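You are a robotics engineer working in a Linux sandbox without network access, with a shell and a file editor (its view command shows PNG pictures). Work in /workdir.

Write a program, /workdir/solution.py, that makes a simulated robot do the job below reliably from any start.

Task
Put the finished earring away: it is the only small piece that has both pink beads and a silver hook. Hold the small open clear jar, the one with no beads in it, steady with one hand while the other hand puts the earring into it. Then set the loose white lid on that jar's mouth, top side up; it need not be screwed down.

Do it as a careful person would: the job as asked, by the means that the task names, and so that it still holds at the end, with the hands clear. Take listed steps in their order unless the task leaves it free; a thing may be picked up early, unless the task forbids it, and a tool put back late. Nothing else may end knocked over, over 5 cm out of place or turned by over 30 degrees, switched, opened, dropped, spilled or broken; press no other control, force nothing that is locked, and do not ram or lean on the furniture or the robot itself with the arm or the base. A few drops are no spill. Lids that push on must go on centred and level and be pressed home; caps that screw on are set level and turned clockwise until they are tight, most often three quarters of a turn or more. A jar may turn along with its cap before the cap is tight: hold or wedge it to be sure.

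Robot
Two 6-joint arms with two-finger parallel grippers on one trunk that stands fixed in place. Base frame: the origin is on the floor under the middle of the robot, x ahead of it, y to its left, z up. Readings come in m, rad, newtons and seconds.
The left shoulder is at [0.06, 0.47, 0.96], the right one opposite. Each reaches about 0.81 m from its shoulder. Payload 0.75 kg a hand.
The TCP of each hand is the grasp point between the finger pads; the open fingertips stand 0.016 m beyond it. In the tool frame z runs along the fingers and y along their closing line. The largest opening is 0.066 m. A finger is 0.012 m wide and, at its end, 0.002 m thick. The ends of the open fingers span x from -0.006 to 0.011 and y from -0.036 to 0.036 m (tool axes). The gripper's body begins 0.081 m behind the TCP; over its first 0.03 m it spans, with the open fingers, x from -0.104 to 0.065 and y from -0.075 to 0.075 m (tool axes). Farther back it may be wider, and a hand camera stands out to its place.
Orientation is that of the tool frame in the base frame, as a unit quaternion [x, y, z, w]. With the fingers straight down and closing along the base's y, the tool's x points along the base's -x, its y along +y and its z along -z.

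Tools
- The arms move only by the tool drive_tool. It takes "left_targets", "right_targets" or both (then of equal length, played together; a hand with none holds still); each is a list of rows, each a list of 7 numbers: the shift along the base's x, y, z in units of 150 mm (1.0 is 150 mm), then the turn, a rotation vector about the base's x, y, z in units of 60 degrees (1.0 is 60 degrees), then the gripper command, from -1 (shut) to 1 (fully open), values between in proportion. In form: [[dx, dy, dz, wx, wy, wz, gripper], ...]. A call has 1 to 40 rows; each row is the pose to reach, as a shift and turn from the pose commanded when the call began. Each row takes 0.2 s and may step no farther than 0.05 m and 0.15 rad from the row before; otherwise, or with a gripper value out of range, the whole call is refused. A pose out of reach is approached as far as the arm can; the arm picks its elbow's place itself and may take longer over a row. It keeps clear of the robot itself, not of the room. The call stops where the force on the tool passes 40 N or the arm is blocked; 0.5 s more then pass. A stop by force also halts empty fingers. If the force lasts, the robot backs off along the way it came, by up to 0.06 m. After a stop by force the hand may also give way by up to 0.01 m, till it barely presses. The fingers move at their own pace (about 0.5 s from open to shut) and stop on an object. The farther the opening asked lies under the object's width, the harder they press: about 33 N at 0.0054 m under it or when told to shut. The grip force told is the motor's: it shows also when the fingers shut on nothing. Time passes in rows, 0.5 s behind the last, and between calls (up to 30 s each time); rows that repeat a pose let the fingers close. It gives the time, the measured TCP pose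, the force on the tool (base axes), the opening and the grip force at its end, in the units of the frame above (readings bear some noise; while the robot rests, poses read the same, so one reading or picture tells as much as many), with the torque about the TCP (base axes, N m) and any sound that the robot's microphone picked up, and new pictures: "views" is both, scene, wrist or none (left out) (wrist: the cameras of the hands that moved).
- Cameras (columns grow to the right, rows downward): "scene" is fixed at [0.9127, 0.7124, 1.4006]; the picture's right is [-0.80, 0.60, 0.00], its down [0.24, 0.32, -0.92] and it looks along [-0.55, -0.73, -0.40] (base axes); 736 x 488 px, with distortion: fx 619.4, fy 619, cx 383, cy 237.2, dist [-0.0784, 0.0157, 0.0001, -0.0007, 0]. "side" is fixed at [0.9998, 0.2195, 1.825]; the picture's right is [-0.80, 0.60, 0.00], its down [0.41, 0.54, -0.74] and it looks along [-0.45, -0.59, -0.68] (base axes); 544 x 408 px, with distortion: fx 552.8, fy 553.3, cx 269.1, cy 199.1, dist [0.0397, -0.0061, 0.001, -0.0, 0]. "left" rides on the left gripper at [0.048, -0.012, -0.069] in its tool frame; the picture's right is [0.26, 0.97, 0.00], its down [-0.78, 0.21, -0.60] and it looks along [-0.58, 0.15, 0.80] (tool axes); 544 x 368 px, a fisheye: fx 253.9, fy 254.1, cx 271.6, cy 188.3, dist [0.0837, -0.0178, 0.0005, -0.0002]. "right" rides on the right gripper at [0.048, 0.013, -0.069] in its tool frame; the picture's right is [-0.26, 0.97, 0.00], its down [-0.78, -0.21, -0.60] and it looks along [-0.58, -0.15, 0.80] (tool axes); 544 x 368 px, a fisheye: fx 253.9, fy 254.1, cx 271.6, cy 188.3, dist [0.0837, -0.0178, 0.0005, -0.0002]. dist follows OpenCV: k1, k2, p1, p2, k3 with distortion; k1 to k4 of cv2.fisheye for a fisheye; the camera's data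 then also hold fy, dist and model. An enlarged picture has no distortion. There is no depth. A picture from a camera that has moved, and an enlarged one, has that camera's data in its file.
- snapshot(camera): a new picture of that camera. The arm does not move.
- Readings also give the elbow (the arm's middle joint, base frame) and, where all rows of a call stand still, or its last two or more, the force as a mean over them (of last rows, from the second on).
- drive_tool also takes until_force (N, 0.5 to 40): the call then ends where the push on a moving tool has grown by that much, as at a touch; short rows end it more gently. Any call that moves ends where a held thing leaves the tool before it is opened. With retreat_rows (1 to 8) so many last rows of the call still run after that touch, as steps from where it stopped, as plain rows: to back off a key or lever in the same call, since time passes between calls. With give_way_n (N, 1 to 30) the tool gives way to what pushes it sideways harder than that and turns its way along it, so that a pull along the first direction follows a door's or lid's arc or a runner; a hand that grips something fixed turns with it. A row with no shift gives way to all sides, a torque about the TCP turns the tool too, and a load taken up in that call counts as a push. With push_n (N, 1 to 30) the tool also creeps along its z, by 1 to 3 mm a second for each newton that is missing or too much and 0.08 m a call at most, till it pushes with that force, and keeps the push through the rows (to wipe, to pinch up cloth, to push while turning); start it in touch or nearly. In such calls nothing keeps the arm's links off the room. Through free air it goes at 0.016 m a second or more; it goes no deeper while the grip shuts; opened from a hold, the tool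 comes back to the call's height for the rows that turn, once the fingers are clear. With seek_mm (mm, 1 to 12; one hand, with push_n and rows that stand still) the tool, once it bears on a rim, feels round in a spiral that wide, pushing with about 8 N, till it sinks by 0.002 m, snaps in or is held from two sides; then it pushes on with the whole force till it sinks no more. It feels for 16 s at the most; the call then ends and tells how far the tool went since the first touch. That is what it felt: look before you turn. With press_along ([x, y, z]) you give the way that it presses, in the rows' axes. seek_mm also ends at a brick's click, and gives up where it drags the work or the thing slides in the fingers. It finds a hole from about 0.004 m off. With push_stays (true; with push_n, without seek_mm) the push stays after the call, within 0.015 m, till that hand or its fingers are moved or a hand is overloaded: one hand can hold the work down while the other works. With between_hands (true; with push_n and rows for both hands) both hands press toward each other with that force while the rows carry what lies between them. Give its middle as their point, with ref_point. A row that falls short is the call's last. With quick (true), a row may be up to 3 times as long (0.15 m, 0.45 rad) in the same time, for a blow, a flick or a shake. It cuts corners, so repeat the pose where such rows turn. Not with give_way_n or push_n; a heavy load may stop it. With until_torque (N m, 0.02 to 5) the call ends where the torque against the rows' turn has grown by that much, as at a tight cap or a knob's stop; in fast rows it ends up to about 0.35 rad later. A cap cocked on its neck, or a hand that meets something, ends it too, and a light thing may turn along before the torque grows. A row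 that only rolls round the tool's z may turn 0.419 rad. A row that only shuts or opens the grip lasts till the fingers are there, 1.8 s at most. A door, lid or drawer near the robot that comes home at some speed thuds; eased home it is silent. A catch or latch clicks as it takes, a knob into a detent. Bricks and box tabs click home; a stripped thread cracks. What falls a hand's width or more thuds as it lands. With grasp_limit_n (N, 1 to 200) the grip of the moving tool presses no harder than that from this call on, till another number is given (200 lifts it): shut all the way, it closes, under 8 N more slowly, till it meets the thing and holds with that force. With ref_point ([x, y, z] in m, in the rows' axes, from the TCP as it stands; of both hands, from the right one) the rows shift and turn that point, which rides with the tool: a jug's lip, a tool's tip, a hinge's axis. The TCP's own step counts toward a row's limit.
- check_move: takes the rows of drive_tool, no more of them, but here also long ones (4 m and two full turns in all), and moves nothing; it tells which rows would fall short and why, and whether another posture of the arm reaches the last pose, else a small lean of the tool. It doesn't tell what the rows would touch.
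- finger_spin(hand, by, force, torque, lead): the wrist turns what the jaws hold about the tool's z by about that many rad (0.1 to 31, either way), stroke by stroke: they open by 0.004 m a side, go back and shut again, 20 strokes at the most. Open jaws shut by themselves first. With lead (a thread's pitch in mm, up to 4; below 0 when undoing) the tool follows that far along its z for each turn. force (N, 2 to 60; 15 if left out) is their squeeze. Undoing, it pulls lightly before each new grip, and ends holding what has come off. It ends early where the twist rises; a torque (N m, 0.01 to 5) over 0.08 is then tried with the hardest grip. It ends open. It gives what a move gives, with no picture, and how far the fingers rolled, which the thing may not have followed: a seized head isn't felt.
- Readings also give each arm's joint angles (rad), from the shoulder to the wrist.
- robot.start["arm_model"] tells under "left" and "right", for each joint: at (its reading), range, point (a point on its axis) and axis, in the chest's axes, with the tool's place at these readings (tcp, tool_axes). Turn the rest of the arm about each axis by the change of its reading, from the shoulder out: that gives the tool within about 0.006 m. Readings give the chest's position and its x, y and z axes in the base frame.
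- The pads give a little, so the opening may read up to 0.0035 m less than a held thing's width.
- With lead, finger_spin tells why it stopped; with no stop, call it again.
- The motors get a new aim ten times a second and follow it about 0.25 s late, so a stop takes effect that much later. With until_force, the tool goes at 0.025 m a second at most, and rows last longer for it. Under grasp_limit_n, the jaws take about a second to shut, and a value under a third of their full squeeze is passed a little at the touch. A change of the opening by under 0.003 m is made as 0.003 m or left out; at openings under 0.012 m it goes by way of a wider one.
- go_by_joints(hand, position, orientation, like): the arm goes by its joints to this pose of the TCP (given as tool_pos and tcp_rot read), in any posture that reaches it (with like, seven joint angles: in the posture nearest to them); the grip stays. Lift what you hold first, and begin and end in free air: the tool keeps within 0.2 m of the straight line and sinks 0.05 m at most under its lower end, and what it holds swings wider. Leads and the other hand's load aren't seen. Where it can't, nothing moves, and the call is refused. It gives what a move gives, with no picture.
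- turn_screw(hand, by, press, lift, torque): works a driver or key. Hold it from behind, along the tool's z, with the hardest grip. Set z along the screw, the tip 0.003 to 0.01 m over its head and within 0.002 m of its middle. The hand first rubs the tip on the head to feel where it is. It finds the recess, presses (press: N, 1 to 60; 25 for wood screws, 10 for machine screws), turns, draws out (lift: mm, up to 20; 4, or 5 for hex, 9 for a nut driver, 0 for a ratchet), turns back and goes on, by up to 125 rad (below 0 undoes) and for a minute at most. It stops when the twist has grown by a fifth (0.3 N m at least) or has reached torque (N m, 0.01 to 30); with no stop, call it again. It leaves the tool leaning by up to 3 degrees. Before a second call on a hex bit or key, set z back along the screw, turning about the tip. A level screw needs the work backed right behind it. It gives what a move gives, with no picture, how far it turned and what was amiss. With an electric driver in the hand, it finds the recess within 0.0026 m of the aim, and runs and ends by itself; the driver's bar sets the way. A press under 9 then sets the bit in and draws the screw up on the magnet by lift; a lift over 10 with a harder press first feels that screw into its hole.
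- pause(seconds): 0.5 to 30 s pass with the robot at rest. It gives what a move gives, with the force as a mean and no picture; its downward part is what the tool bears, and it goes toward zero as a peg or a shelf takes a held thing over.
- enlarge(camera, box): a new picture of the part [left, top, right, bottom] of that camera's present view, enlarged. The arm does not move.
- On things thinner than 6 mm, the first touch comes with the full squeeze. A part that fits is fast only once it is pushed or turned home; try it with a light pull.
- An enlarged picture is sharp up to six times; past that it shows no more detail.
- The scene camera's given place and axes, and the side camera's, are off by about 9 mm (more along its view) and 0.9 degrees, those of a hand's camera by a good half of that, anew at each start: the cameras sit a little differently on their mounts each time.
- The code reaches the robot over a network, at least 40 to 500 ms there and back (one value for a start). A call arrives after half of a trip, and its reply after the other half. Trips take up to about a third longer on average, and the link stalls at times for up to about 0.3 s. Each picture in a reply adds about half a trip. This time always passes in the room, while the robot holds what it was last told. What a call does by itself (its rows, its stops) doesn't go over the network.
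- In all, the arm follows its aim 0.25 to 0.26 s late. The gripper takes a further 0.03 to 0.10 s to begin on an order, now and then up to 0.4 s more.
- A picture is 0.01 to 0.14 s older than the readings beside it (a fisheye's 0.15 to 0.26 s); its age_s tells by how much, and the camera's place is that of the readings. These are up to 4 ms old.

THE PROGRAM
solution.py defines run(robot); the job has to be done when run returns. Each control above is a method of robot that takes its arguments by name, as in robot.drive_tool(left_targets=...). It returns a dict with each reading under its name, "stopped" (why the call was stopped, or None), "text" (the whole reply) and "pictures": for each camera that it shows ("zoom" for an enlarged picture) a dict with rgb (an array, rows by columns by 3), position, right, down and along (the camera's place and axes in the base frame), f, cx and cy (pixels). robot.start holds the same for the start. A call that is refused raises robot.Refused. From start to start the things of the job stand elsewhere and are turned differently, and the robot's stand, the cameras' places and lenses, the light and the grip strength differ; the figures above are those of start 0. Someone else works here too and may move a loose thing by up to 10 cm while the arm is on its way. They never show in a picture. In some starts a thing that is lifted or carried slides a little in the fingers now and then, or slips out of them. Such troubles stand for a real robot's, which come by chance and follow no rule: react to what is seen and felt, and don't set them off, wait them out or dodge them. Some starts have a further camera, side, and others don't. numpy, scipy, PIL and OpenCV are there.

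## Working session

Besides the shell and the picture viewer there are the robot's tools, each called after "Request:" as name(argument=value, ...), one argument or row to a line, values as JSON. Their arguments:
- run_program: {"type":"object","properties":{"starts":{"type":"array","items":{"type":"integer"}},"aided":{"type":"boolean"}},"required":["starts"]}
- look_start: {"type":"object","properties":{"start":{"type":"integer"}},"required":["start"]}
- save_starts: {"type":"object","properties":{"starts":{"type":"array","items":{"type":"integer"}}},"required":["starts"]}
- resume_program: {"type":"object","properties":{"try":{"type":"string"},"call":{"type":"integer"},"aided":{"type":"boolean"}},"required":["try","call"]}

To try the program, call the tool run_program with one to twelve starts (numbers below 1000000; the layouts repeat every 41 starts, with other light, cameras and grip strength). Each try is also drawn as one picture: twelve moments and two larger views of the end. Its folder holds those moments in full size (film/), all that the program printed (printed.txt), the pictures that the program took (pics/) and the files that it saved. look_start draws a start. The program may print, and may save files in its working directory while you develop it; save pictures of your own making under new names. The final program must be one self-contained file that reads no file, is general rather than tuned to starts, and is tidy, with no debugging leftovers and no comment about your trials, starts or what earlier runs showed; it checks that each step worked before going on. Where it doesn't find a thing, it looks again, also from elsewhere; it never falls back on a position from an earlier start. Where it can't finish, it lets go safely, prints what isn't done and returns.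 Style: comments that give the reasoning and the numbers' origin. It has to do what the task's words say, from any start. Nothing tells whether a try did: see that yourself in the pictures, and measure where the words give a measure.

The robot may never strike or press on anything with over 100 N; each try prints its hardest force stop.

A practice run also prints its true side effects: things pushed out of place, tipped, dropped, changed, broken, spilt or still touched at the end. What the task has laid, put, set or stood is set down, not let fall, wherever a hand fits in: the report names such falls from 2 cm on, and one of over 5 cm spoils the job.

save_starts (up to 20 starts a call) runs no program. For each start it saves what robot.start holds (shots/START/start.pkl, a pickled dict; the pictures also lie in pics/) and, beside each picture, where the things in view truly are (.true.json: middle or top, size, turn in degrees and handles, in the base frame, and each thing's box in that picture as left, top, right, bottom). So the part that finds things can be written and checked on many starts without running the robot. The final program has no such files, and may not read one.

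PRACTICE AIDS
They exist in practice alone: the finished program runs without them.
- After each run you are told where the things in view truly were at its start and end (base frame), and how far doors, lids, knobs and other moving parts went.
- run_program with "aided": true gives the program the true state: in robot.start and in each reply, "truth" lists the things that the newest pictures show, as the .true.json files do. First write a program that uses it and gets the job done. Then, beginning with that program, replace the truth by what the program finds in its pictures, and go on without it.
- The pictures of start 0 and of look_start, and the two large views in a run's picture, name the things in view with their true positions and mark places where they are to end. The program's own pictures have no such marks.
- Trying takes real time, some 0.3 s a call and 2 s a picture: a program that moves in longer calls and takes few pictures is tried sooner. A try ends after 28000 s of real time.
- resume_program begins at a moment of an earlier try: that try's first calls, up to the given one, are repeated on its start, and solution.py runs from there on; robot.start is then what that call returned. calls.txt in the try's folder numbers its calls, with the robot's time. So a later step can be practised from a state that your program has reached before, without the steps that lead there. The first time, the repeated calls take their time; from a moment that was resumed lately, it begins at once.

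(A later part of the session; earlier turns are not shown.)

```bash
cd /workdir && wc -l dev/see.py dev/arm.py dev/job.py dev/wrapper.py && cat dev/mode && cat dev/wrapper.py && cat dev/job.py
```

```text
  324 dev/see.py
  264 dev/arm.py
  637 dev/job.py
   58 dev/wrapper.py
 1283 total
full
import sys; sys.path.insert(0,'/workdir/dev')
import job, arm, pickle, inspect, json, numpy as np
np.set_printoptions(suppress=True,linewidth=200)
REC=[];T={}
MODE=open('/workdir/dev/mode').read().strip()
_view=arm.Arm.view
def view(self,picture=None):
    v=_view(self,picture)
    st=[f.function for f in inspect.stack()[1:5]]
    if picture is not self.lens or st[0]!='close_view':
        REC.append(dict(picture=v.picture,position=v.position,axes=v.axes,tool=(self.position,self.axes),width=self.width,side=self.side,stack=st,place=dict(J.place) if J else {},truth=dict(T),extra=dict(arm.EXTRA)))
        if 'jar lid' in T and 'spare bead jar' in T and ('set_lid' in st or 'check_lid' in st):
            d=T['jar lid']-T['spare bead jar'];l=arm.heading(self.q[0])
            arm.note('   true lid-jar (rad,tan,z)',np.array([d@l,d@np.cross(arm.UP,l),d[2]]),'jar',T['spare bead jar'])
    return v
arm.Arm.view=view
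J=None
_init=job.Job.__init__
def init(self,robot):
    global J
    _init(self,robot);J=self
job.Job.__init__=init
class Spy:
    def __init__(s,r): s.r=r
    def __getattr__(s,n):
        a=getattr(s.r,n)
        if n not in ('snapshot','enlarge'): return a
        def f(**k):
            rep=a(**k)
            for t in rep.get('truth',[]): T[t['name']]=np.array(t['centre'])
            return rep
        return f
_drive=arm.Arm.drive
def drive(self,poses,**o):
    try: _drive(self,poses,**o)
    finally:
        st=[f.function for f in inspect.stack()[1:6]];r=self.reply;oth='left' if self.side=='right' else 'right'
        with open('drive.txt','a') as f: print(round(r['t'],1),self.side[0],'/'.join(x[:9] for x in st if x not in('follow','attempt','run')),np.round(self.position*1000,1),'aim',np.round((self.aim[0]-self.position)*1000).astype(int),'q',np.round(self.q,2),'F',r[self.side+'_force'],r[oth+'_force'],'w',self.width,'STOP' if r['stopped'] else '',file=f)
arm.Arm.drive=drive
def peek(robot,p,r=0.16):
    for cam in ('scene','side'):
        try: pic=robot.snapshot(camera=cam)['pictures'][cam]
        except Exception: continue
        v=arm.View(pic);u=v.project(p);h=r/np.linalg.norm(p-v.position)*v.f[0];size=np.array(v.rgb.shape[1::-1]);u=np.clip(u,h,size-h)
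        robot.enlarge(camera=cam,box=[int(x) for x in np.r_[u-h,u+h]])
_retreat=job.Job.retreat
def retreat(self):
    a=min(self.arms,key=lambda a:a.position[2])
    if any(x.reply['stopped'] for x in self.arms): peek(a.robot.r,a.position+[0,0,0.05])
    _retreat(self)
job.Job.retreat=retreat
def run(robot):
    if MODE=='peek':
        print({k:v for k,v in robot.start.items() if k.startswith(('left','right'))})
        return peek(robot,np.array(robot.start['right_tool_pos'])+[0,0,0.05])
    if MODE=='lid': job.Job.stow_earring=lambda self: self.find('jar')
    try: job.run(Spy(robot))
    finally: pickle.dump(REC,open('rec.pkl','wb'))
from arm import *

MOUTH = 17 * MM
TIPS = np.array([3.7 * MM, 0, TIP])
PADS = TIPS - [0, 0, 7 * MM]
CARRY = BENCH + 0.105
SEARCH = BENCH + 0.16
MEETING = np.array([0.34, 0, BENCH + 0.14])
SHARED = 0.68
TILT = 14 * DEG
SEAT = 18.5 * MM


def level(v):
    return unit(v * [1, 1, 0])


def on_level(view, point, height):
    return view.position + (point - view.position) * (height - view.position[2]) / (point - view.position)[2]


def plumb(fit, point):
    """The middle of an upright round thing, as a hand with this point has to go to it."""
    return point + turn(np.cross(fit.axis, UP)) @ (fit.centre - point)


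def find_rounds(view, thing, around):
    """(likeness, fit) of the best matches in a wide picture."""
    image = log_image(view)
    fits = [(score, fit_round(view, image, thing, *start)) for score, *start in round_candidates(view, image, thing, around, 0.3, True)[:7]]
    return [(score * fit.quality, fit) for score, fit in fits if abs(fit.centre[2] - around[2]) < 0.045]


def close_fit(view, thing, around, hidden=()):
    """The best match in a close picture, if there is a good one."""
    image = log_image(view, hidden)
    starts = [start for _, *start in round_candidates(view, image, thing, around, 0.08, False)]
    fits = [fit_round(view, image, thing, *start) for start in starts[:4]]
    if thing is JAR and all(fit.quality < 0.8 for fit in fits):
        fits += [fit_round(view, image, JAR_AND_RIM, *start) for start in starts[:10]]
    note('   qualities', [round(float(f.quality), 2) for f in fits])
    fits = [fit for fit in fits if abs(fit.centre[2] - around[2]) < 0.03
            and (fit.quality > 0.52 if thing is JAR else fit.quality > 0.6 and is_flat(view, image, fit))]
    return max(fits, key=lambda fit: fit.quality, default=None)


def sightings(view):
    """For each thing, (likeness, place) of what looks like it in a wide picture."""
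    middle = on_level(view, view.position + view.axes @ [0, -0.3, 1], BENCH)
    jars, lids = ([(likeness, on_level(view, fit.centre, BENCH + thing.height)) for likeness, fit in
                   find_rounds(view, thing, middle + thing.height * UP)] for thing in (JAR, LID))
    spots = pink_spots(view, middle + BEAD * UP, 0.3)
    return {
        "jar": [(v, p) for v, p in jars if v > 0.09 and not any(w > 0.5 and apart(p, q) < 0.04 for w, q in lids)],
        "lid": [(v, p) for v, p in lids if v > 0.25 and not any(w > 0.2 and apart(p, q) < 0.04 for w, q in jars)],
        "earring": [(np.exp(-abs(np.log(area * strength / 5.3e-6))) / sum(apart(centre, s[0]) < 0.1 for s in spots), centre)
                    for centre, _, area, strength in spots if area * strength > 2e-6]}


def cheapest(options):
    return min(options, key=lambda option: option[0])


def best(options):
    cost, *choice = cheapest(options)
    if not np.isfinite(cost):
        raise Unreachable("no pose in reach")
    return choice


def deepest(axes, pivot):
    """Where, from the middle of the jar's rim, the fingertips get lowest with the opened fingers clear of the neck."""
    fingers = (finger_points(0.011, np.arange(0, 0.04, 0.002)) - TIPS) @ axes.T
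    way = level(axes[:, 2] + 0.01 * axes[:, 0])
    for depth in np.arange(14, -8, -1) * MM:
        options = []
        for shift in np.arange(-8, 9) * MM:
            points = fingers + shift * way - depth * UP
            inward = MOUTH - np.hypot(points[:, 0], points[:, 1])
            gap = np.where(points[:, 2] < 0, inward, np.hypot(np.maximum(inward, 0), points[:, 2])).min()
            if gap > 2.5 * MM and apart(pivot, -shift * way) < 9 * MM:
                options.append((-gap, shift * way - depth * UP))
        if options:
            return best(options)[0]
    return 8 * MM * UP - pivot * [1, 1, 0]


class Job:
    def __init__(self, robot):
        self.arms = [Arm(robot, "left"), Arm(robot, "right")]
        self.hints = {name: [] for name in WIDTHS}
        self.place = {}
        self.lifter = None
        self.empty_pink = None
        self.troubles = Trouble, robot.Refused
        for arm in self.arms:
            self.observe(arm.view(arm.lens))

    def nearest(self, point):
        """The arm to look or work there: the nearer one, but a free one if it can."""
        return min(self.arms, key=lambda arm: (arm.load == "jar", bool(arm.load) or apart(arm.shoulder, point) > 0.72, apart(arm.shoulder, point)))

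    def other(self, arm):
        return self.arms[arm is self.arms[0]]

    def holding(self, name):
        return next((arm for arm in self.arms if arm.load == name), None)

    def posts(self, *names):
        return [(self.place[n] + (NECK * UP if n == "jar" else 0), 23 * MM) for n in names if n in self.place and not self.holding(n)]

    def hand_gap(self, arm, points):
        """The distance of points from the other hand."""
        other = self.other(arm)
        return np.linalg.norm(points[:, None] - other.position - hand_points(0.046) @ other.axes.T, axis=2).min()

    # ---- getting about
    def rise(self, arm, height=CARRY):
        tips = arm.at(TIPS)
        if arm.load != "jar" and "jar" in self.place and apart(tips, self.place["jar"]) < 0.05:
            height = max(height, self.place["jar"][2] + 0.06)
        if tips[2] < height - 0.008:
            arm.line(arm.position + (height - tips[2]) * UP)

    def travel(self, arm, position, axes):
        self.rise(arm)
        arm.swing(position, axes)

    def park(self, arm):
        position = arm.shoulder + [0.27, -0.08 * arm.outward, 0.06]
        if np.linalg.norm(arm.position - position) > 0.05:
            self.travel(arm, position, stance(np.pi - 0.3 * arm.outward))

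    def make_room(self, worker, point):
        """Takes the other hand out of the way. With a load it stays low, and over the bench."""
        arm = self.other(worker)
        spot = arm.at(TIPS)
        if not arm.load:
            self.park(arm)
        elif arm.load == "jar":
            if apart(spot, point) < 0.3:
                self.carry_jar(arm, MEETING + [0, 0.22 * arm.outward, 0])
        elif apart(spot, point) < 0.19:
            spot[1:] = point[1] + 0.2 * arm.outward, max(spot[2], CARRY)
            stances = [stance(bearing(arm.shoulder - spot), lean * DEG) for lean in range(0, 50, 5)]
            axes, = best([(k / 4 + arm.strain(spot - a @ TIPS, a), a) for k, a in enumerate(stances)])
            self.travel(arm, spot - axes @ TIPS, axes)

    def look_from(self, arm, position, axes):
        if arm.load:
            self.set_down(arm)
        self.make_room(arm, position)
        arm.opening = 0.066
        self.travel(arm, position, axes)

    def hover(self, arm, point, aside=0, slant=0):
        """Puts the point into the part of the camera's picture that the fingers leave free."""
        options = []
        for lean, facing in product(range(0, 60, 5), range(-90, 120, 30)):
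            axes = stance(bearing(arm.shoulder - point) + facing * DEG, lean * DEG)
            position = arm.vantage(point, axes, TIPS, SEARCH - point[2])
            options.append((abs(lean - slant) / 30 + abs(facing - aside) / 90 + arm.strain(position, axes), position, axes))
        self.look_from(arm, *best(options))

    # ---- looking
    def observe(self, view):
        seen = sightings(view)
        for name, found in seen.items():
            note(' observe', name, *[x for f in found[:4] for x in f])
            self.hints[name] += [(likeness, p) for likeness, p in found if min(apart(arm.shoulder, p) for arm in self.arms) < 0.7]
        return seen

    def measure_round(self, arm, thing, guess, radius=0.055, hidden=()):
        fit = close_fit(arm.close_view(guess, radius), thing, guess, hidden)
        if not fit:
            raise Trouble(f"the {thing.name} is not where it was")
        note(' measure', arm.side, thing.name, fit.centre, fit.axis, fit.quality)
        self.place[thing.name] = fit.centre
        return fit

    def measure_earring(self, arm, guess, strict=False):
        view = arm.close_view(guess, 0.05)
        hidden = [cylinder(top, UP, radius + MM, top[2] - BENCH) for top, radius in self.posts("jar")] if strict else ()
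        fits = []
        for centre, angle, _, _ in pink_spots(view, guess, 0.035):
            cover, stray, direction, side = fit_hook(view, centre, angle, hidden)
            note(' measure earring', centre, cover, stray, direction, side)
            fits.append((2.5 * stray * strict - cover, centre, direction, side))
        if not fits or cheapest(fits)[0] > (-0.62 if strict else -0.4):
            raise Trouble("the earring is not where it was")
        self.place["earring"], direction, side = best(fits)
        return self.place["earring"], direction, side

    def confirm(self, name, guess):
        arm = self.nearest(guess)
        for _ in range(3):
            self.hover(arm, guess)
            near = [(apart(p, guess) - 0.1 * likeness, p) for likeness, p in self.observe(arm.view())[name] if apart(p, guess) < 0.13]
            seen = best(near)[0] if near else guess
            if apart(seen, guess) < 0.035:
                break
            guess = seen
        if name == "earring":
            return self.measure_earring(arm, seen, strict=True)
        return self.measure_round(arm, JAR if name == "jar" else LID, seen)

    def surveys(self):
        """Poses that show the arms' whole reach between them; those of a hand with a load come last."""
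        poses = [(arm, -arm.outward * angle * DEG, lean * DEG) for lean, angle, arm in product((0, 20), (50, 10, -30, -65), self.arms[::-1])]
        return [(arm, arm.shoulder + 0.42 * heading(way) + 0.04 * UP, stance(way + np.pi, lean))
                for arm, way, lean in sorted(poses, key=lambda pose: bool(pose[0].load)) if arm.load != "jar"]

    def find(self, name):
        """Looks closely at the likeliest place; where that fails, surveys the bench from one pose after another."""
        if name in self.place:
            self.hints[name] = [(9, self.place.pop(name))]
        tried = []
        for survey in [None, *self.surveys()]:
            if survey:
                self.look_from(*survey)
                self.observe(survey[0].view())
            for _ in range(2):
                hints = [(-likeness, p) for likeness, p in self.hints[name] if all(apart(p, q) > 0.03 for q in tried)]
                if hints:
                    tried += best(hints)
                    with suppress(Trouble):
                        return self.confirm(name, tried[-1])
        raise NotFound(f"the {name} was not found")

    # ---- the jar
    def plan_hold(self, arm, leans, depth):
        ring, other = self.place["jar"], self.other(arm)
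        outline = hand_points(0.066)
        options = []
        for aside, lean in product(range(-80, 85, 10), leans):
            axes = stance(bearing(arm.shoulder - ring) + aside * DEG, lean * DEG)
            position = ring - depth * UP - axes @ PADS
            cost = ((lean - leans[0]) / 10) ** 2 + (aside / 60) ** 2 + arm.strain(position, axes, 0.08)
            cost += 2 * shortfall(clearance(position + outline @ axes.T, self.posts("lid")), 0.025, 0.005)
            if other.load == "jar":
                cost += 2 * shortfall(-level(axes[:, 2]) @ level(other.axes[:, 2]), 1, 0.9)
            elif arm is not self.lifter:
                cost += 2 * shortfall(axes[:, 2] @ level(other.shoulder - ring), 0.5, -0.3)
            options.append((cost, axes, (arm.side, aside, lean, round(float(cost), 2))))
        note('hold plan', cheapest(options)[2])
        return best(options)[0]

    def grip_jar(self, arm, leans, depth):
        ring, axes = self.place["jar"], self.plan_hold(arm, leans, depth)
        back = -level(axes[:, 2])
        arm.opening = 0.066
        self.travel(arm, ring + 0.06 * UP + 0.03 * back - axes @ PADS, axes)
        for offset in (0.027 * UP + 0.025 * back, -depth * UP - 0.02 * axes[:, 2]):
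            ring = plumb(self.measure_round(arm, JAR, ring), arm.at(PADS))
            arm.place(PADS, ring + offset, axes, 3 * MM)
< truncated lines 321-411 >
...2))))
        note('pick plan', cheapest(options)[3])
        return best(options)[:2]

    def pick_earring(self, arm):
        centre, planned, side = self.find("earring")
        self.empty_pink = None
        axes, point = self.plan_pick(arm, centre, planned)
        self.make_room(arm, centre)
        arm.opening = 0.018
        self.travel(arm, centre + 0.1 * UP - axes @ point, axes)
        for height in (0.035, 0.008):
            centre, direction, side = self.measure_earring(arm, centre)
            arm.place(point, centre + height * UP, about(2, direction - planned) @ axes, 2 * MM)
        centre, direction, side = self.measure_earring(arm, centre)
        for _ in range(4):
            grasp = about(2, direction - planned) @ axes
            if not arm.touch_down(point, centre - 0.025 * UP, grasp):
                raise Trouble("the bench was not felt")
            centre, direction, side = self.measure_earring(arm, np.r_[centre[:2], arm.at(point)[2] + BEAD])
            off = about(2, -direction) @ (centre - arm.at(point))
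            note(' floor', arm.at(point), off)
            if abs(off[0]) < 1.6 * MM and abs(off[1]) < 3.5 * MM:
                break
            arm.line(arm.position + 0.008 * UP)
            arm.place(point, centre + 0.005 * UP, grasp)
        pivot = point + arm.axes.T @ (BEAD * UP + PIVOT * heading(direction))
        arm.take("earring", 12, pivot, *(arm.axes.T @ heading(direction + angle) for angle in (0, -side * np.pi / 2)))
        self.rise(arm)

    def plan_insert(self, arm):
        outline, along = hand_points(0.008), arm.grasp[1]
        options = []
        for facing, lean in product(range(0, 360, 10), range(-45, 50, 5)):
            axes = stance(facing * DEG, lean * DEG)
            position = self.place["jar"] + 0.006 * UP - axes @ TIPS
            steep, gap = np.arcsin(-(axes @ along)[2]), 0
            cost = (lean / 30) ** 2 + arm.strain(position, axes, 0.06) + shortfall(steep, 45 * DEG, 10 * DEG)
            if np.isfinite(cost):
                points = position + outline @ axes.T
                gap = self.hand_gap(arm, points[16:])
                cost += 2 * shortfall(gap, 0.04, 0.015) + shortfall(clearance(points, []), 0.03, 0.01)
            options.append((cost, axes, (facing, lean, round(steep / DEG), round(float(gap), 3), round(float(cost), 2))))
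        note('insert plan', cheapest(options)[2])
        return best(options)[0]

    def insert(self, arm):
        ring, axes, (pivot, _, across) = self.place["jar"], self.plan_insert(arm), arm.grasp
        hook = pivot + 4.5 * MM * across
        self.travel(arm, ring + 0.06 * UP + 0.04 * level(arm.shoulder - ring) - axes @ hook, axes)
        arm.line(ring + 0.058 * UP - axes @ hook, axes)
        for height in (0.031, 0.029):
            ring = plumb(self.measure_round(arm, JAR, ring), arm.at(hook))
            arm.place(hook, ring + (NECK + height) * UP, axes)
        arm.place(hook, ring + (NECK + 0.008) * UP, axes, 2 * MM, step=0.006)
        end = deepest(axes, axes @ (pivot - TIPS))
        note(' deepest', end)
        arm.place(TIPS, ring + NECK * UP + end + MM * axes @ across, axes, 2 * MM, 2, 0.005)
        note(' at', arm.at(TIPS) - ring - NECK * UP)
        arm.release(0.011)
        arm.line(arm.position + 0.05 * UP)

    def pink_in_jar(self, holder):
        return pink_amount(holder.view(), cylinder(holder.at(holder.grasp[0]) - (JAR.height - 0.014) * UP, UP, 0.023, 0.016))

    def earring_in_jar(self):
        """Once the earring has left the fingers at the jar: is it in? The holder sees it through the wall, else a hand looks from above."""
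        if self.empty_pink is None or self.holding("earring"):
            return False
        holder = self.holding("jar")
        if holder:
            self.park(self.other(holder))
            gain = self.pink_in_jar(holder) - self.empty_pink
            note('pink', self.empty_pink * 1e6, gain * 1e6)
            if gain > 1.5e-6:
                return True
            self.return_jar()
        self.find("jar")
        arm = self.nearest(self.place["jar"])
        for aside, slant in ((0, 0), (60, 30), (-60, 30)):
            self.hover(arm, self.place["jar"], aside, slant)
            fit = self.measure_round(arm, JAR, self.place["jar"])
            floor = fit.centre - (JAR.height - 5 * MM) * fit.axis
            spots = pink_spots(arm.close_view(floor, 0.04), floor, 0.035)
            note(' in jar', *[x for s in spots for x in (s[0] - floor, s[2] * s[3] * 1e6)])
            if any(apart(centre, floor) < 21 * MM for centre, *_ in spots):
                return True
        return False

    def stow_earring(self):
        if self.earring_in_jar():
            return
        if "earring" not in self.place:
            self.find("earring")
        if not self.lifter:
            self.bring_jar()
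        arm = self.holding("earring") or self.lifter or self.nearest(self.place["earring"])
        holder = self.other(arm)
        if not self.lifter and apart(holder.shoulder, self.place["jar"]) > SHARED + 0.04:
            self.grip_jar(arm, *BY_RING)
            self.lifter = arm
        if arm.load == "jar":
            self.hand_over_jar(arm, BY_FOOT)
        if not arm.load:
            self.pick_earring(arm)
        if self.lifter:
            self.carry_jar(holder, MEETING)
        else:
            self.make_room(holder, self.place["jar"])
            self.grip_jar(holder, *BY_BODY)
        self.empty_pink = self.pink_in_jar(holder)
        self.insert(arm)
        if not self.earring_in_jar():
            raise Trouble("the earring is not seen in the jar")

    # ---- the lid
    def plan_pick_lid(self, arm, lean):
        lid, outline = self.place["lid"], hand_points(0.06)
        options = []
        for facing in range(0, 360, 10):
            axes = stance(facing * DEG, lean)
            position = lid - 0.006 * UP - axes @ TIPS
            gap = clearance(position + outline @ axes.T, self.posts("jar") if apart(lid, self.place["jar"]) > 0.02 else [])
            options.append((arm.strain(position, axes, 0.09, 0.35) + 0.15 * arm.twist(position, axes) + 3 * shortfall(gap, 0.02, 0.003), axes))
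        return options

    def plan_set_lid(self, arm, lean):
        ring = self.place["jar"]
        outward = level(ring - arm.shoulder)
        options = []
        for facing, way in product(range(0, 360, 10), (1, -1)):
            axes = turn(-way * TILT * outward) @ stance(facing * DEG, lean)
            position = ring + 0.012 * UP + 0.01 * outward - axes @ TIPS
            options.append((arm.strain(position, axes, 0.07, 0.35) + 0.15 * arm.twist(position, axes) + abs(axes[:, 1] @ outward), axes, way))
        return options

    def pick_lid(self):
        self.find("lid")
        arm, lean = best([(cheapest(self.plan_pick_lid(arm, lean))[0] + 2 * cheapest(self.plan_set_lid(arm, lean))[0] + ((lean / DEG - 28) / 20) ** 2, arm, lean)
                          for arm, lean in product(self.arms, np.arange(20, 55, 5) * DEG)])
        planned, = best(self.plan_pick_lid(arm, lean))
        note('lid plan', arm.side, lean / DEG, cheapest(self.plan_pick_lid(arm, lean))[0], cheapest(self.plan_set_lid(arm, lean))[0])
        point = TIPS + [4.8 * MM, 0, 0]
        lid = self.place["lid"]
        self.make_room(arm, lid)
        arm.opening = 0.062
        self.travel(arm, np.r_[lid[:2], max(CARRY, lid[2] + 0.06)] - planned @ point, planned)
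        arm.line(arm.vantage(lid, planned, point, 0.055), planned)
        for height in (0.025, -0.005):
            fit = self.measure_round(arm, LID, lid)
            lid = plumb(fit, arm.at(point)) if lid[2] < BENCH + 0.04 else fit.centre
            if height > 0:
                axes = turn(np.cross(UP, fit.axis)) @ planned
            grasp = lid + 0.003 * level(axes[:, 0])
            arm.place(point, grasp + height * UP, axes, 2 * MM)
        arm.nudge(point, grasp - 0.0095 * UP, 1.5 * MM)
        arm.take("lid", 12, arm.axes.T @ (lid - arm.position) * [1, 0, 1], arm.axes.T @ fit.axis, lean)
        note(' lid grasp', *arm.grasp)
        self.rise(arm)
        return arm

    def lid_in_hand(self, arm):
        top, axis, lean = arm.grasp
        view = arm.close_view(arm.at(top), 0.04)
        image = log_image(view)
        fits = [fit_round(view, image, SHADED_LID, arm.at(top + shift), arm.axes @ axis, 0.1, arm.axes[:, 1])
                for shift in np.array([[0, 0, 0], [4, 0, 0], [-4, 0, 0], [0, 0, 4], [0, 0, -4]]) * MM]
        fit = max(fits, key=lambda fit: fit.quality - np.linalg.norm(fit.centre - arm.at(top)) / 0.03)
        note(' in hand', arm.axes.T @ (fit.centre - arm.position), arm.axes.T @ fit.axis, [round(float(f.quality), 2) for f in fits])
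        if fit.quality < 0.5:
            self.set_down(arm)
            raise Trouble("the lid has shifted in the fingers")
        arm.grasp = arm.axes.T @ (fit.centre - arm.position), arm.axes.T @ fit.axis, lean
        return arm.grasp[:2]

    def set_lid(self, arm):
        def outline():
            return [cylinder(arm.at(top + MM * axis), arm.axes @ axis, 23.5 * MM, 14 * MM)]

        top, axis, lean = arm.grasp
        cost, axes, way = cheapest(self.plan_set_lid(arm, lean))
        if cost > 3:
            self.set_down(arm)
            raise Trouble("the jar is out of this hand's reach")
        ring, clear = self.place["jar"], -0.5 * MM
        self.make_room(arm, ring)
        self.travel(arm, arm.vantage(ring, axes, top, 0.09), axes)
        for turn_number in range(8):
            top, axis = self.lid_in_hand(arm)
            fit = self.measure_round(arm, JAR, ring, 0.04 if turn_number else 0.055, outline())
            ring, low = plumb(fit, arm.at(top)), way * heading(arm.q[0] + np.pi / 2)
            twist = np.cross(arm.axes @ axis, unit(fit.axis + np.tan(TILT) * low))
            note(' ring', ring, 'twist', twist / DEG / 1000, 'height', (arm.at(top) - ring)[2] * 1000, 'elbow', arm.q[2])
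            if np.linalg.norm(twist) > (2 + 0.7 * turn_number) * DEG or not 0.05 < (arm.at(top) - ring)[2] < 0.068:
                axes = turn(twist) @ arm.axes
            else:
                start = ring + (NECK + clear) * UP + LID.height * unit(UP + np.tan(TILT) * low) + 5 * MM * low
                arm.place(top, start + 5 * MM * UP, axes, 2 * MM)
                arm.nudge(top, start)
                arm.sweep(top, -way * (11 * MM + (arm.at(top) - start) @ low))
                note(' slid', np.array([low, np.cross(UP, low), UP]) @ (arm.at(top) - start))
                EXTRA.update(top2=top, axis2=axis, ring=ring, upright=fit.axis, low=low)
                mouth = arm.at(top - LID.height * axis)
                under = mouth - (mouth - ring)[2] * fit.axis
                view = arm.close_view(under, 0.045)
                starts = [(under + MM * (a * low + b * np.cross(UP, low)), fit.axis) for a in range(-6, 7, 3) for b in (-1.5, 1.5)]
                seen = best_fit(view, log_image(view, outline()), SHADED_JAR, starts, tilt_doubt=0.005, pinned=fit.axis)
                off = (under - seen.centre) @ low
                note(' hooked', np.array([low, np.cross(UP, low), UP]) @ (under - seen.centre), seen.quality, seen.seen)
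                ring = np.r_[mouth[:2], ring[2]] - off * low
                if apart(under - MM * low, seen.centre) < 3.5 * MM and seen.quality > 0.5 * min(seen.seen / 0.6, 1):
                    arm.release(0.06)
                    return ring, fit.axis
                print("the lid has not caught on the neck"); note('!! not hooked')
                clear += np.sign(off) * 1.5 * MM
                arm.line(arm.position + 0.02 * UP)
            arm.place(top, arm.vantage(ring, axes, top, 0.059) + axes @ top, axes, 3 * MM)
        raise Trouble("the lid does not go onto the neck")

    def check_lid(self, arm, ring, upright):
        self.place["jar"], self.place["lid"] = ring, ring + SEAT * UP
        arm.line(arm.position + 0.04 * UP)
        seat = self.place["lid"] + 0.04 * (UP - upright)
        view = arm.close_view(seat, 0.045)
        tilts = 0.2 * np.array([[0, 0, 0], [1, 0, 0], [-1, 0, 0], [0, 1, 0], [0, -1, 0]])
        fit = best_fit(view, log_image(view), SHADED_LID, [(seat + h * UP, turn(t) @ upright) for h in (0, 4 * MM) for t in tilts], tilt_doubt=0.2, search=3.5 * MM)
        height, tilt = (fit.centre - seat) @ upright, np.arccos(fit.axis @ upright)
        note(' seated', fit.centre - seat, height * 1000, tilt / DEG, fit.quality)
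        if fit.quality < 0.5 or height > 4 * MM or tilt > 7 * DEG:
            raise Trouble("the lid is not seated")

    def close_jar(self):
        self.return_jar()
        if self.holding("lid") or "jar" not in self.place:
            self.bring_jar()
        arm = self.holding("lid") or self.pick_lid()
        self.check_lid(arm, *self.set_lid(arm))

    # ---- troubles
    def retreat(self):
        """Notes what has slipped from the fingers, and takes the hands away from the jar unless it is in the air."""
        for arm in sorted(self.arms, key=lambda arm: arm.load == "jar"):
            with suppress(*self.troubles):
                arm.rest()
                if arm.load and arm.width < 0.7 * WIDTHS[arm.load][0]:
                    note('!! lost', arm.load)
                    self.place[arm.load] = np.r_[arm.at(TIPS)[:2], BENCH + {"jar": JAR.height, "lid": LID.height, "earring": BEAD}[arm.load]]
                    arm.load = None
                if arm.load == "jar" and not self.lifter and (self.empty_pink is None or self.holding("earring")):
                    self.make_room(arm, arm.position)
                    self.back_off(arm)
                self.rise(arm)
        if not self.holding("jar"):
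            self.lifter = None

    def attempt(self, step):
        """Six tries; a fruitless search of the whole bench counts for three."""
        tries = 6
        while tries > 0:
            try:
                step()
                return True
            except self.troubles as trouble:
                print(f"{trouble}: starting the step over"); note("!!", trouble)
                tries -= 3 if isinstance(trouble, NotFound) else 1
                self.retreat()
        return False

    def clear_away(self):
        for name in ("earring", "lid"):
            if self.holding(name):
                self.set_down(self.holding(name))
        self.return_jar()
        for arm in self.arms:
            self.park(arm)


BY_BODY = (55, 50, 60), 0.022
BY_FOOT = (55, 50, 60), 0.030
BY_RING = (40,), 0.0


def run(robot):
    job = Job(robot)
    with suppress(*job.troubles):
        job.find("lid")
    if not job.attempt(job.stow_earring):
        print("Not done: the earring is not in the jar, and the lid is not on.")
    elif not job.attempt(job.close_jar):
        print("Not done: the earring is in the jar, but the lid is not seated on it.")
    if not job.attempt(job.clear_away):
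        print("Not done: the hands are not clear.")
```

```bash
cd /workdir && sed -n 258,356p dev/job.py
```

```text
    def back_off(self, arm):
        arm.release(0.066)
        arm.line(arm.position - 0.06 * arm.axes[:, 2])
        self.rise(arm)

    def carry_jar(self, arm, ring):
        point, = arm.grasp
        if np.linalg.norm(arm.at(point) - ring) > 0.02:
            axes = about(2, bearing(ring - arm.shoulder) - 30 * DEG * arm.outward - bearing(arm.axes[:, 2])) @ arm.axes
            self.rise(arm, ring[2] - 0.02)
            arm.swing(ring - axes @ point, axes)
        self.place["jar"] = arm.at(point)

    def hand_over_jar(self, giver, grip):
        self.carry_jar(giver, MEETING)
        self.grip_jar(self.other(giver), *grip)
        self.back_off(giver)

    def set_down(self, arm):
        """Takes the load back to where it was picked up, or beside that place if the jar now stands there."""
        name = arm.load
        origin, axes = arm.origins[name]
        outline = hand_points(0.066) @ axes.T
        spots = [origin + way * heading(angle) for way in (0, 0.02, 0.04, 0.06) for angle in ANGLES[::10]]
        position = min(spots, key=lambda spot: apart(spot, origin) - 3 * min(clearance(spot + outline, self.posts("jar")), 0.02))
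        self.travel(arm, position + 0.09 * UP, axes)
        arm.line(position + 0.015 * UP, axes)
        arm.touch_down(np.zeros(3), position - 0.015 * UP, axes)
        self.place[name] = arm.at(arm.grasp[0])
        arm.release(min(0.066, arm.width + 0.02))
        self.rise(arm)

    def free_spots(self, arm):
        """(cost, shift) of the places for the jar that both arms reach well, by how far and how littered they are."""
        jar, view = self.place["jar"], arm.view()
        plan = Plan(view, jar - JAR.height * UP, 0.24, 2 * MM)
        own = plan.of(silhouette(view, cylinder(jar + NECK * UP, UP, 0.027, 0.06))) > 0
        rough = ~(np.hypot(*np.gradient(plan.of(log_image(view)))) < 0.035) & ~own
        litter = ndimage.uniform_filter(np.float32(rough), 30)
        others = [self.place[name] for name in ("lid", "earring") if name in self.place]
        between = [jar + part * (other - jar) for other in others for part in np.linspace(0, 1, 20)]
        return [(apart(spot, jar) + 2 * mess, (spot - jar) * [1, 1, 0]) for spot, mess in zip(plan.points[::4, ::4].reshape(-1, 3), litter[::4, ::4].ravel())
                if spot[0] > 0.3 and all(apart(spot, each.shoulder) < SHARED - 0.03 for each in self.arms)
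                and any(apart(spot, point) < 0.035 for point in between) and all(apart(spot, other) > 0.075 for other in others)]

    def bring_jar(self):
        """Finds the jar, and moves it along the bench if one of the arms would have to stretch for it."""
        self.find("jar")
        arm = min(self.arms, key=lambda arm: apart(arm.shoulder, self.place["jar"]))
        if apart(self.other(arm).shoulder, self.place["jar"]) < SHARED:
            return
        self.hover(arm, self.place["jar"])
        self.measure_round(arm, JAR, self.place["jar"])
        spots = self.free_spots(arm)
        if spots:
            shift, = best(spots)
            note('bring jar', shift, cheapest(spots)[0])
            self.grip_jar(arm, *BY_BODY)
            goal, axes = arm.position + shift, arm.axes
            arm.line(arm.position + 0.018 * UP)
            arm.line(goal + 0.018 * UP, axes, 0.01)
            arm.touch_down(np.zeros(3), goal - 0.015 * UP, axes)
            self.place["jar"] = arm.at(arm.grasp[0])
            self.back_off(arm)

    def return_jar(self):
        holder = self.holding("jar")
        if holder and self.lifter:
            if not self.lifter.load:
                self.hand_over_jar(holder, BY_RING)
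            self.set_down(self.lifter)
            self.lifter = None
        elif holder:
            self.back_off(holder)

    # ---- the earring
    def plan_pick(self, arm, centre, direction):
        outline = hand_points(0.018)
        options = []
        for flip, lean, skew, sway in product((0, 1), range(-20, 35, 5), (0, 12, -12, 24, -24), (0, 10, -10)):
            tilt = lean * DEG * (1 if flip else -1)
            axes = stance(direction + flip * np.pi + skew * DEG, tilt, sway * DEG)
            point = TIPS + [np.clip(tilt / (25 * DEG), -1, 1) * 3.8 * MM, 0, 0]
            position = centre - BEAD * UP - axes @ point
            cost = ((25 - lean) / 40) ** 2 + 0.3 * flip + (skew / 20) ** 2 + (sway / 10) ** 2
            cost += arm.strain(position, axes, 0.1)
            cost += 3 * shortfall(clearance(position + outline @ axes.T, self.posts("jar", "lid")), 0.015, 0.002)
            options.append((cost, axes, point, (flip, lean, skew, sway, round(float(cost), 2))))
        note('pick plan', cheapest(options)[3])
        return best(options)[:2]

    def pick_earring(self, arm):
        centre, planned, side = self.find("earring")
        self.empty_pink = None
        axes, point = self.plan_pick(arm, centre, planned)
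        self.make_room(arm, centre)
        arm.opening = 0.018
        self.travel(arm, centre + 0.1 * UP - axes @ point, axes)
```

```bash
cd /workdir && cat dev/arm.py
```

```text
from see import *

DEG = np.pi / 180
SLACK = np.array([3.5, 21, 7, 3, 5, 3]) * 0.001
LIMITS = np.array([[-3.05, 0.153, 0.25, -3.05, 0.2, -3.05], [3.05, 3.19, 2.91, 3.05, 2.2, 3.05]])


WIDTHS = {"earring": (3 * MM, 8 * MM), "jar": (36 * MM, 49 * MM), "lid": (40 * MM, 49 * MM)}
EXTRA = {}


def note(*a):
    with open('notes.txt', 'a') as f:
        print(*[np.round(x * 1000, 1) if isinstance(x, np.ndarray) else round(float(x), 3) if isinstance(x, (float, np.floating)) else x for x in a], file=f)


class Trouble(Exception):
    pass


class Unreachable(Trouble):
    pass


class NotFound(Trouble):
    pass


def about(axis, angle):
    c, s = np.cos(angle), np.sin(angle)
    i, j = (axis + 1) % 3, (axis + 2) % 3
    matrix = np.eye(3)
    matrix[i, i], matrix[i, j], matrix[j, i], matrix[j, j] = c, -s, s, c
    return matrix


def bearing(v):
    return np.arctan2(v[1], v[0])


def apart(a, b):
    return np.hypot(*(a - b)[:2])


def stance(facing, lean=0.0, sway=0.0):
    """Tool axes with the camera's side (+x) toward the azimuth `facing`; the hand leans to that side by `lean`."""
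    return about(2, facing) @ about(0, sway) @ about(1, lean) @ np.diag([1.0, -1.0, -1.0])


def finger_points(width, depths):
    return np.array([(x, side * (width / 2 + 2.2 * MM + 0.415 * min(depth, 0.06)), TIP - depth) for depth in depths for side in (1, -1)
                     for x in (-1.1 * MM - 0.42 * min(depth, 0.06), 8.5 * MM + 0.207 * depth)])


def hand_points(width):
    """Points on the hand's outline, in the tool frame; the first 36 are the fingers'."""
    points = []
    points += [(x, y, depth) for x in (-0.025, 0.04) for y in np.linspace(-0.075, 0.075, 7) for depth in (0.088, 0.115)]
    points += [(x, y, depth) for y in (-0.022, 0, 0.022) for x, depth in (
        (0.048, 0.08), (0.065, 0.09), (0.065, 0.12), (-0.055, 0.095), (-0.075, 0.104), (-0.093, 0.113), (-0.104, 0.133))]
    points += [(0.04 * np.cos(a), 0.04 * np.sin(a), depth) for a in np.arange(6) * np.pi / 3 for depth in (0.15, 0.19, 0.23)]
    return np.vstack([finger_points(width, np.linspace(0, 0.088, 9)), np.array(points) * [1, 1, -1] + [0, 0, TIP]])


def clearance(points, posts):
    """Least distance from upright cylinders (middle of the top, radius) and from the robot's platform."""
    gaps = [np.hypot(np.maximum(0, points[:, 0] - 0.16), np.maximum(0, points[:, 2] - 0.87)).min()]
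    for top, radius in posts:
        aside = np.linalg.norm(points[:, :2] - top[:2], axis=1) - radius
        gaps.append(np.hypot(np.maximum(0, aside), np.maximum(0, points[:, 2] - top[2])).min())
    return min(gaps)


def shortfall(value, wanted, least):
    """A cost: 0 from the wanted value up, 1 at the least one, infinite below."""
    return np.inf if value < least else (max(0, wanted - value) / (wanted - least)) ** 2


class Arm:
    def __init__(self, robot, side):
        self.robot, self.side = robot, side
        model = robot.start["arm_model"][side]
        shoulder, elbow, wrist = (np.array(model["point"][k]) for k in (1, 3, 5))
        self.shoulder = shoulder + robot.start["chest position"]
        self.outward = np.sign(shoulder[1])
        self.upper, self.fore, self.hand = map(np.linalg.norm, (elbow - shoulder, wrist - elbow, model["tcp"] - wrist))
        self.read(robot.start)
        self.aim = self.position, self.axes
        self.lag = np.array([-SLACK, SLACK])
        self.opening, self.load, self.grasp, self.origins = self.width, None, None, {}
        self.lens = robot.start["pictures"][side]
        self.mount = calibrate_mount(self.lens, self.axes.T @ (self.lens["position"] - self.position), self.axes.T @ picture_axes(self.lens), self.width)

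    def read(self, reply):
        self.reply = reply
        self.position = np.array(reply[self.side + "_tool_pos"])
        self.axes = Rotation.from_quat(reply[self.side + "_tcp_rot"]).as_matrix()
        self.width = reply[self.side + "_gripper_width"]
        self.q = self.joints(self.position, self.axes)

    def at(self, point):
        return self.position + self.axes @ point

    def joints(self, position, axes):
        wrist = position - self.hand * axes[:, 2] - self.shoulder
        span = np.linalg.norm(wrist)
        swing, rise = bearing(wrist), np.arcsin(wrist[2] / span)
        upper, fore = (np.arccos(np.clip((a * a + span * span - b * b) / (2 * a * span), -1, 1))
                       for a, b in ((self.upper, self.fore), (self.fore, self.upper)))
        m = (about(2, swing) @ about(1, np.pi / 2 - rise + fore)).T @ axes
        return np.array([swing, rise + upper, upper + fore, bearing(m[:, 2]), np.arccos(np.clip(m[2, 2], -1, 1)), np.arctan2(m[2, 1], -m[2, 0])])

    def pose(self, q):
        upper, fore = (about(2, q[0]) @ about(1, np.pi / 2 - rise) for rise in (q[1], q[1] - q[2]))
        axes = fore @ about(2, q[3]) @ about(1, q[4]) @ about(2, q[5])
        return self.shoulder + self.upper * upper[:, 2] + self.fore * fore[:, 2] + self.hand * axes[:, 2], axes

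    def margin(self, position, axes, rise=0.0):
        """How far the joints stay from their limits on the way up by `rise`."""
        q = np.array([self.joints(position + h * UP, axes) for h in np.linspace(0, rise, 3 if rise else 1)])
        if np.ptp(q, axis=0).max() > 1.2:
            return -1.0
        return min((q - LIMITS[0]).min(), (LIMITS[1] - q).min())

    def strain(self, position, axes, rise=0.0, wanted=0.2):
        """A cost of the pose: for joints near their limits, and for a nearly straight elbow."""
        return shortfall(self.margin(position, axes, rise), wanted, 0.03) + 3 * shortfall(self.joints(position, axes)[2], 0.95, 0.3)

    def twist(self, position, axes):
        return np.abs(self.joints(position, axes)[[3, 5]]).sum()

    def drive(self, poses, **options):
        path = [self.aim]
        for position, axes in poses:
            shift, twist = position - path[-1][0], rotvec(axes @ path[-1][1].T)
            count = int(max(np.linalg.norm(shift) / 0.045, np.linalg.norm(twist) / 0.14)) + 1
            path += [(position - k / count * shift, turn(-k / count * twist) @ axes) for k in range(count - 1, -1, -1)]
        grip = float(np.clip(self.opening / 0.033 - 1, -1, 1))
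        for first in range(1, len(path), 40):
            part = path[first:first + 40]
            rows = [[*map(float, (p - self.aim[0]) / 0.15), *map(float, rotvec(a @ self.aim[1].T) / (60 * DEG)), grip] for p, a in part]
            self.read(self.robot.drive_tool(**{self.side + "_targets": rows}, **options))
            self.aim = part[-1]
            short = [key for key in self.reply if "out of reach" in key]
            if self.reply["stopped"] or short:
                self.aim = self.pose(self.q + self.lag.mean(0))
                raise Trouble(f"the {self.side} hand was stopped: {self.reply['stopped'] or short[0]}")

    def follow(self, path, free=True):
        """path: joint positions."""
        start, before = self.q, self.q
        if (path[-1] < LIMITS[0] - 0.1).any() or (path[-1] > LIMITS[1]).any() or path[-1][2] < 0.1:
            raise Trouble(f"the {self.side} hand cannot reach {path[-1]}")
        way = np.zeros(6)
        aims = []
        for q in path:
            moving = np.abs(q - before) > 0.0008
            way = np.where(moving, np.sign(q - before), way)
            before = np.where(moving, q, before)
            aims.append(q + self.lag.mean(0) + way * (self.lag[1] - self.lag[0]) / 2)
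        aims += [aims[-1]] * 2 + ([path[-1] + self.lag.mean(0)] if free else [])
        self.drive([self.pose(q) for q in aims])
        if free:
            far = min(1.0, np.abs(path[-1] - start)[:3].max() / 0.1)
            miss = np.clip((0.6 + 0.4 * far) * (path[-1] - self.q), -0.03, 0.03) * np.abs(way)
            lag = self.lag + miss * np.where([way < 0, way > 0], 1, far)
            band = np.clip(lag[1] - lag[0], 1.4 * SLACK, 2.8 * SLACK)
            self.lag = np.clip(np.where(way > 0, [lag[1] - band, lag[1]], [lag[0], lag[0] + band]), -0.08, 0.08)

    def line(self, position, axes=None, step=0.02, free=True):
        axes = self.axes if axes is None else axes
        shift, twist = position - self.position, rotvec(axes @ self.axes.T)
        count = int(max(np.linalg.norm(shift) / step, np.linalg.norm(twist) / 0.1)) + 1
        parts = np.r_[np.arange(1, count), count - 0.3, count] / count
        self.follow([self.joints(self.position + s * shift, turn(s * twist) @ self.axes) for s in parts], free)

    def swing(self, position, axes):
        """By the joints, and for most of the way as high as the higher end."""
        goal = self.joints(position, axes)
        count = int(np.abs((goal - self.q) / [0.05, 0.06, 0.08, 0.12, 0.12, 0.12]).max()) + 1
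        path = []
        for s in np.r_[np.arange(1, count), count - 0.3, count] / count:
            q = self.q + s * (goal - self.q)
            p, a = self.pose(q)
            high = max(self.position[2], position[2])
            dip = max(0, np.interp(s, [0, 0.3, 0.7, 1], [self.position[2], high, high, position[2]]) - p[2])
            q[:3] = self.joints(p + dip * UP, a)[:3]
            path.append(q)
        self.follow(path)

    def nudge(self, point, target, within=1.1 * MM):
        """Short moves with the shoulder still, whose friction is the largest: the hand leans a little instead."""
        for _ in range(5):
            hinge = heading(self.q[0] + np.pi / 2)
            first, second = (self.joints(target - a @ point, a) for a in (self.axes, turn(0.02 * hinge) @ self.axes))
            self.follow([first + (second - first) * np.clip((self.q - first)[1] / (second - first)[1], -3, 3)])
            note(' nudge', about(2, -self.q[0]) @ (self.at(point) - target))
            if np.linalg.norm((self.at(point) - target) * [0.6, 0.6, 1]) < within:
                break

    def sweep(self, point, distance):
        """A slow move to the side by the first joint alone, which keeps the height exactly."""
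        angle = distance / apart(self.at(point), self.shoulder)
        self.follow([self.q + [part * angle, 0, 0, 0, 0, 0] for part in np.linspace(0.2, 1, 5)])

    def place(self, point, target, axes, within=1.2 * MM, tries=3, step=0.015):
        """Brings a point of the tool to the target."""
        for _ in range(tries):
            self.line(target - axes @ point, axes, step)
            if np.linalg.norm(self.at(point) - target) < within:
                break

    def touch_down(self, point, target, axes, stride=4 * MM):
        """Lowers the point, plumb over the target, until it is held up or has got there. True if it is held up."""
        height = self.at(point)[2]
        while height > target[2]:
            height -= stride
            before = self.at(point)[2]
            self.line(np.r_[target[:2], height] - axes @ point, axes, stride, free=False)
            if before - self.at(point)[2] < 0.3 * stride and self.at(point)[2] - height > 3 * MM:
                self.rest(2 * MM)
                return True
        self.rest()
        return False

    def rest(self, lift=0.0):
        self.drive([self.pose(self.joints(self.position + lift * UP, self.axes) + self.lag.mean(0))] * 2)

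    def grip(self, opening, force=None):
        self.opening = opening
        self.drive([self.aim] * 4, **({"grasp_limit_n": force} if force else {}))

    def take(self, name, force, *grasp):
        self.grip(0, force)
        least, most = WIDTHS[name]
        note(' take', name, self.width)
        if not least < self.width < most:
            self.grip(min(0.066, most + 0.012))
            raise Trouble(f"the {name} is not in the fingers")
        self.load, self.grasp = name, grasp
        if self.position[2] < BENCH + 0.075:
            self.origins[name] = self.position, self.axes

    def release(self, opening):
        self.load = None
        self.grip(opening)

    def vantage(self, target, axes, point, height):
        """Where the tool has its point that high over the target, and the target in the part of the picture that the fingers leave free."""
        eye, ray = self.mount[0] * [1, 0, 1], axes @ [-0.13, 0, 1]
        return target + ray * (height + (axes @ (eye - point))[2]) / ray[2] - axes @ eye

    def view(self, picture=None):
        picture = picture or self.robot.snapshot(camera=self.side)["pictures"][self.side]
        return View(picture, self.at(self.mount[0]), self.axes @ self.mount[1])

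    def close_view(self, point, radius):
        """An enlarged picture round a point."""
        wide = self.view(self.lens)
        size = np.array(wide.rgb.shape[1::-1])
        half = np.clip(radius / np.linalg.norm(point - wide.position) * wide.f[0], 40, 150)
        middle = np.clip(wide.project(point), half, size - half)
        box = [int(v) for v in np.r_[middle - half, middle + half]]
        return self.view(self.robot.enlarge(camera=self.side, box=box)["pictures"]["zoom"])
```

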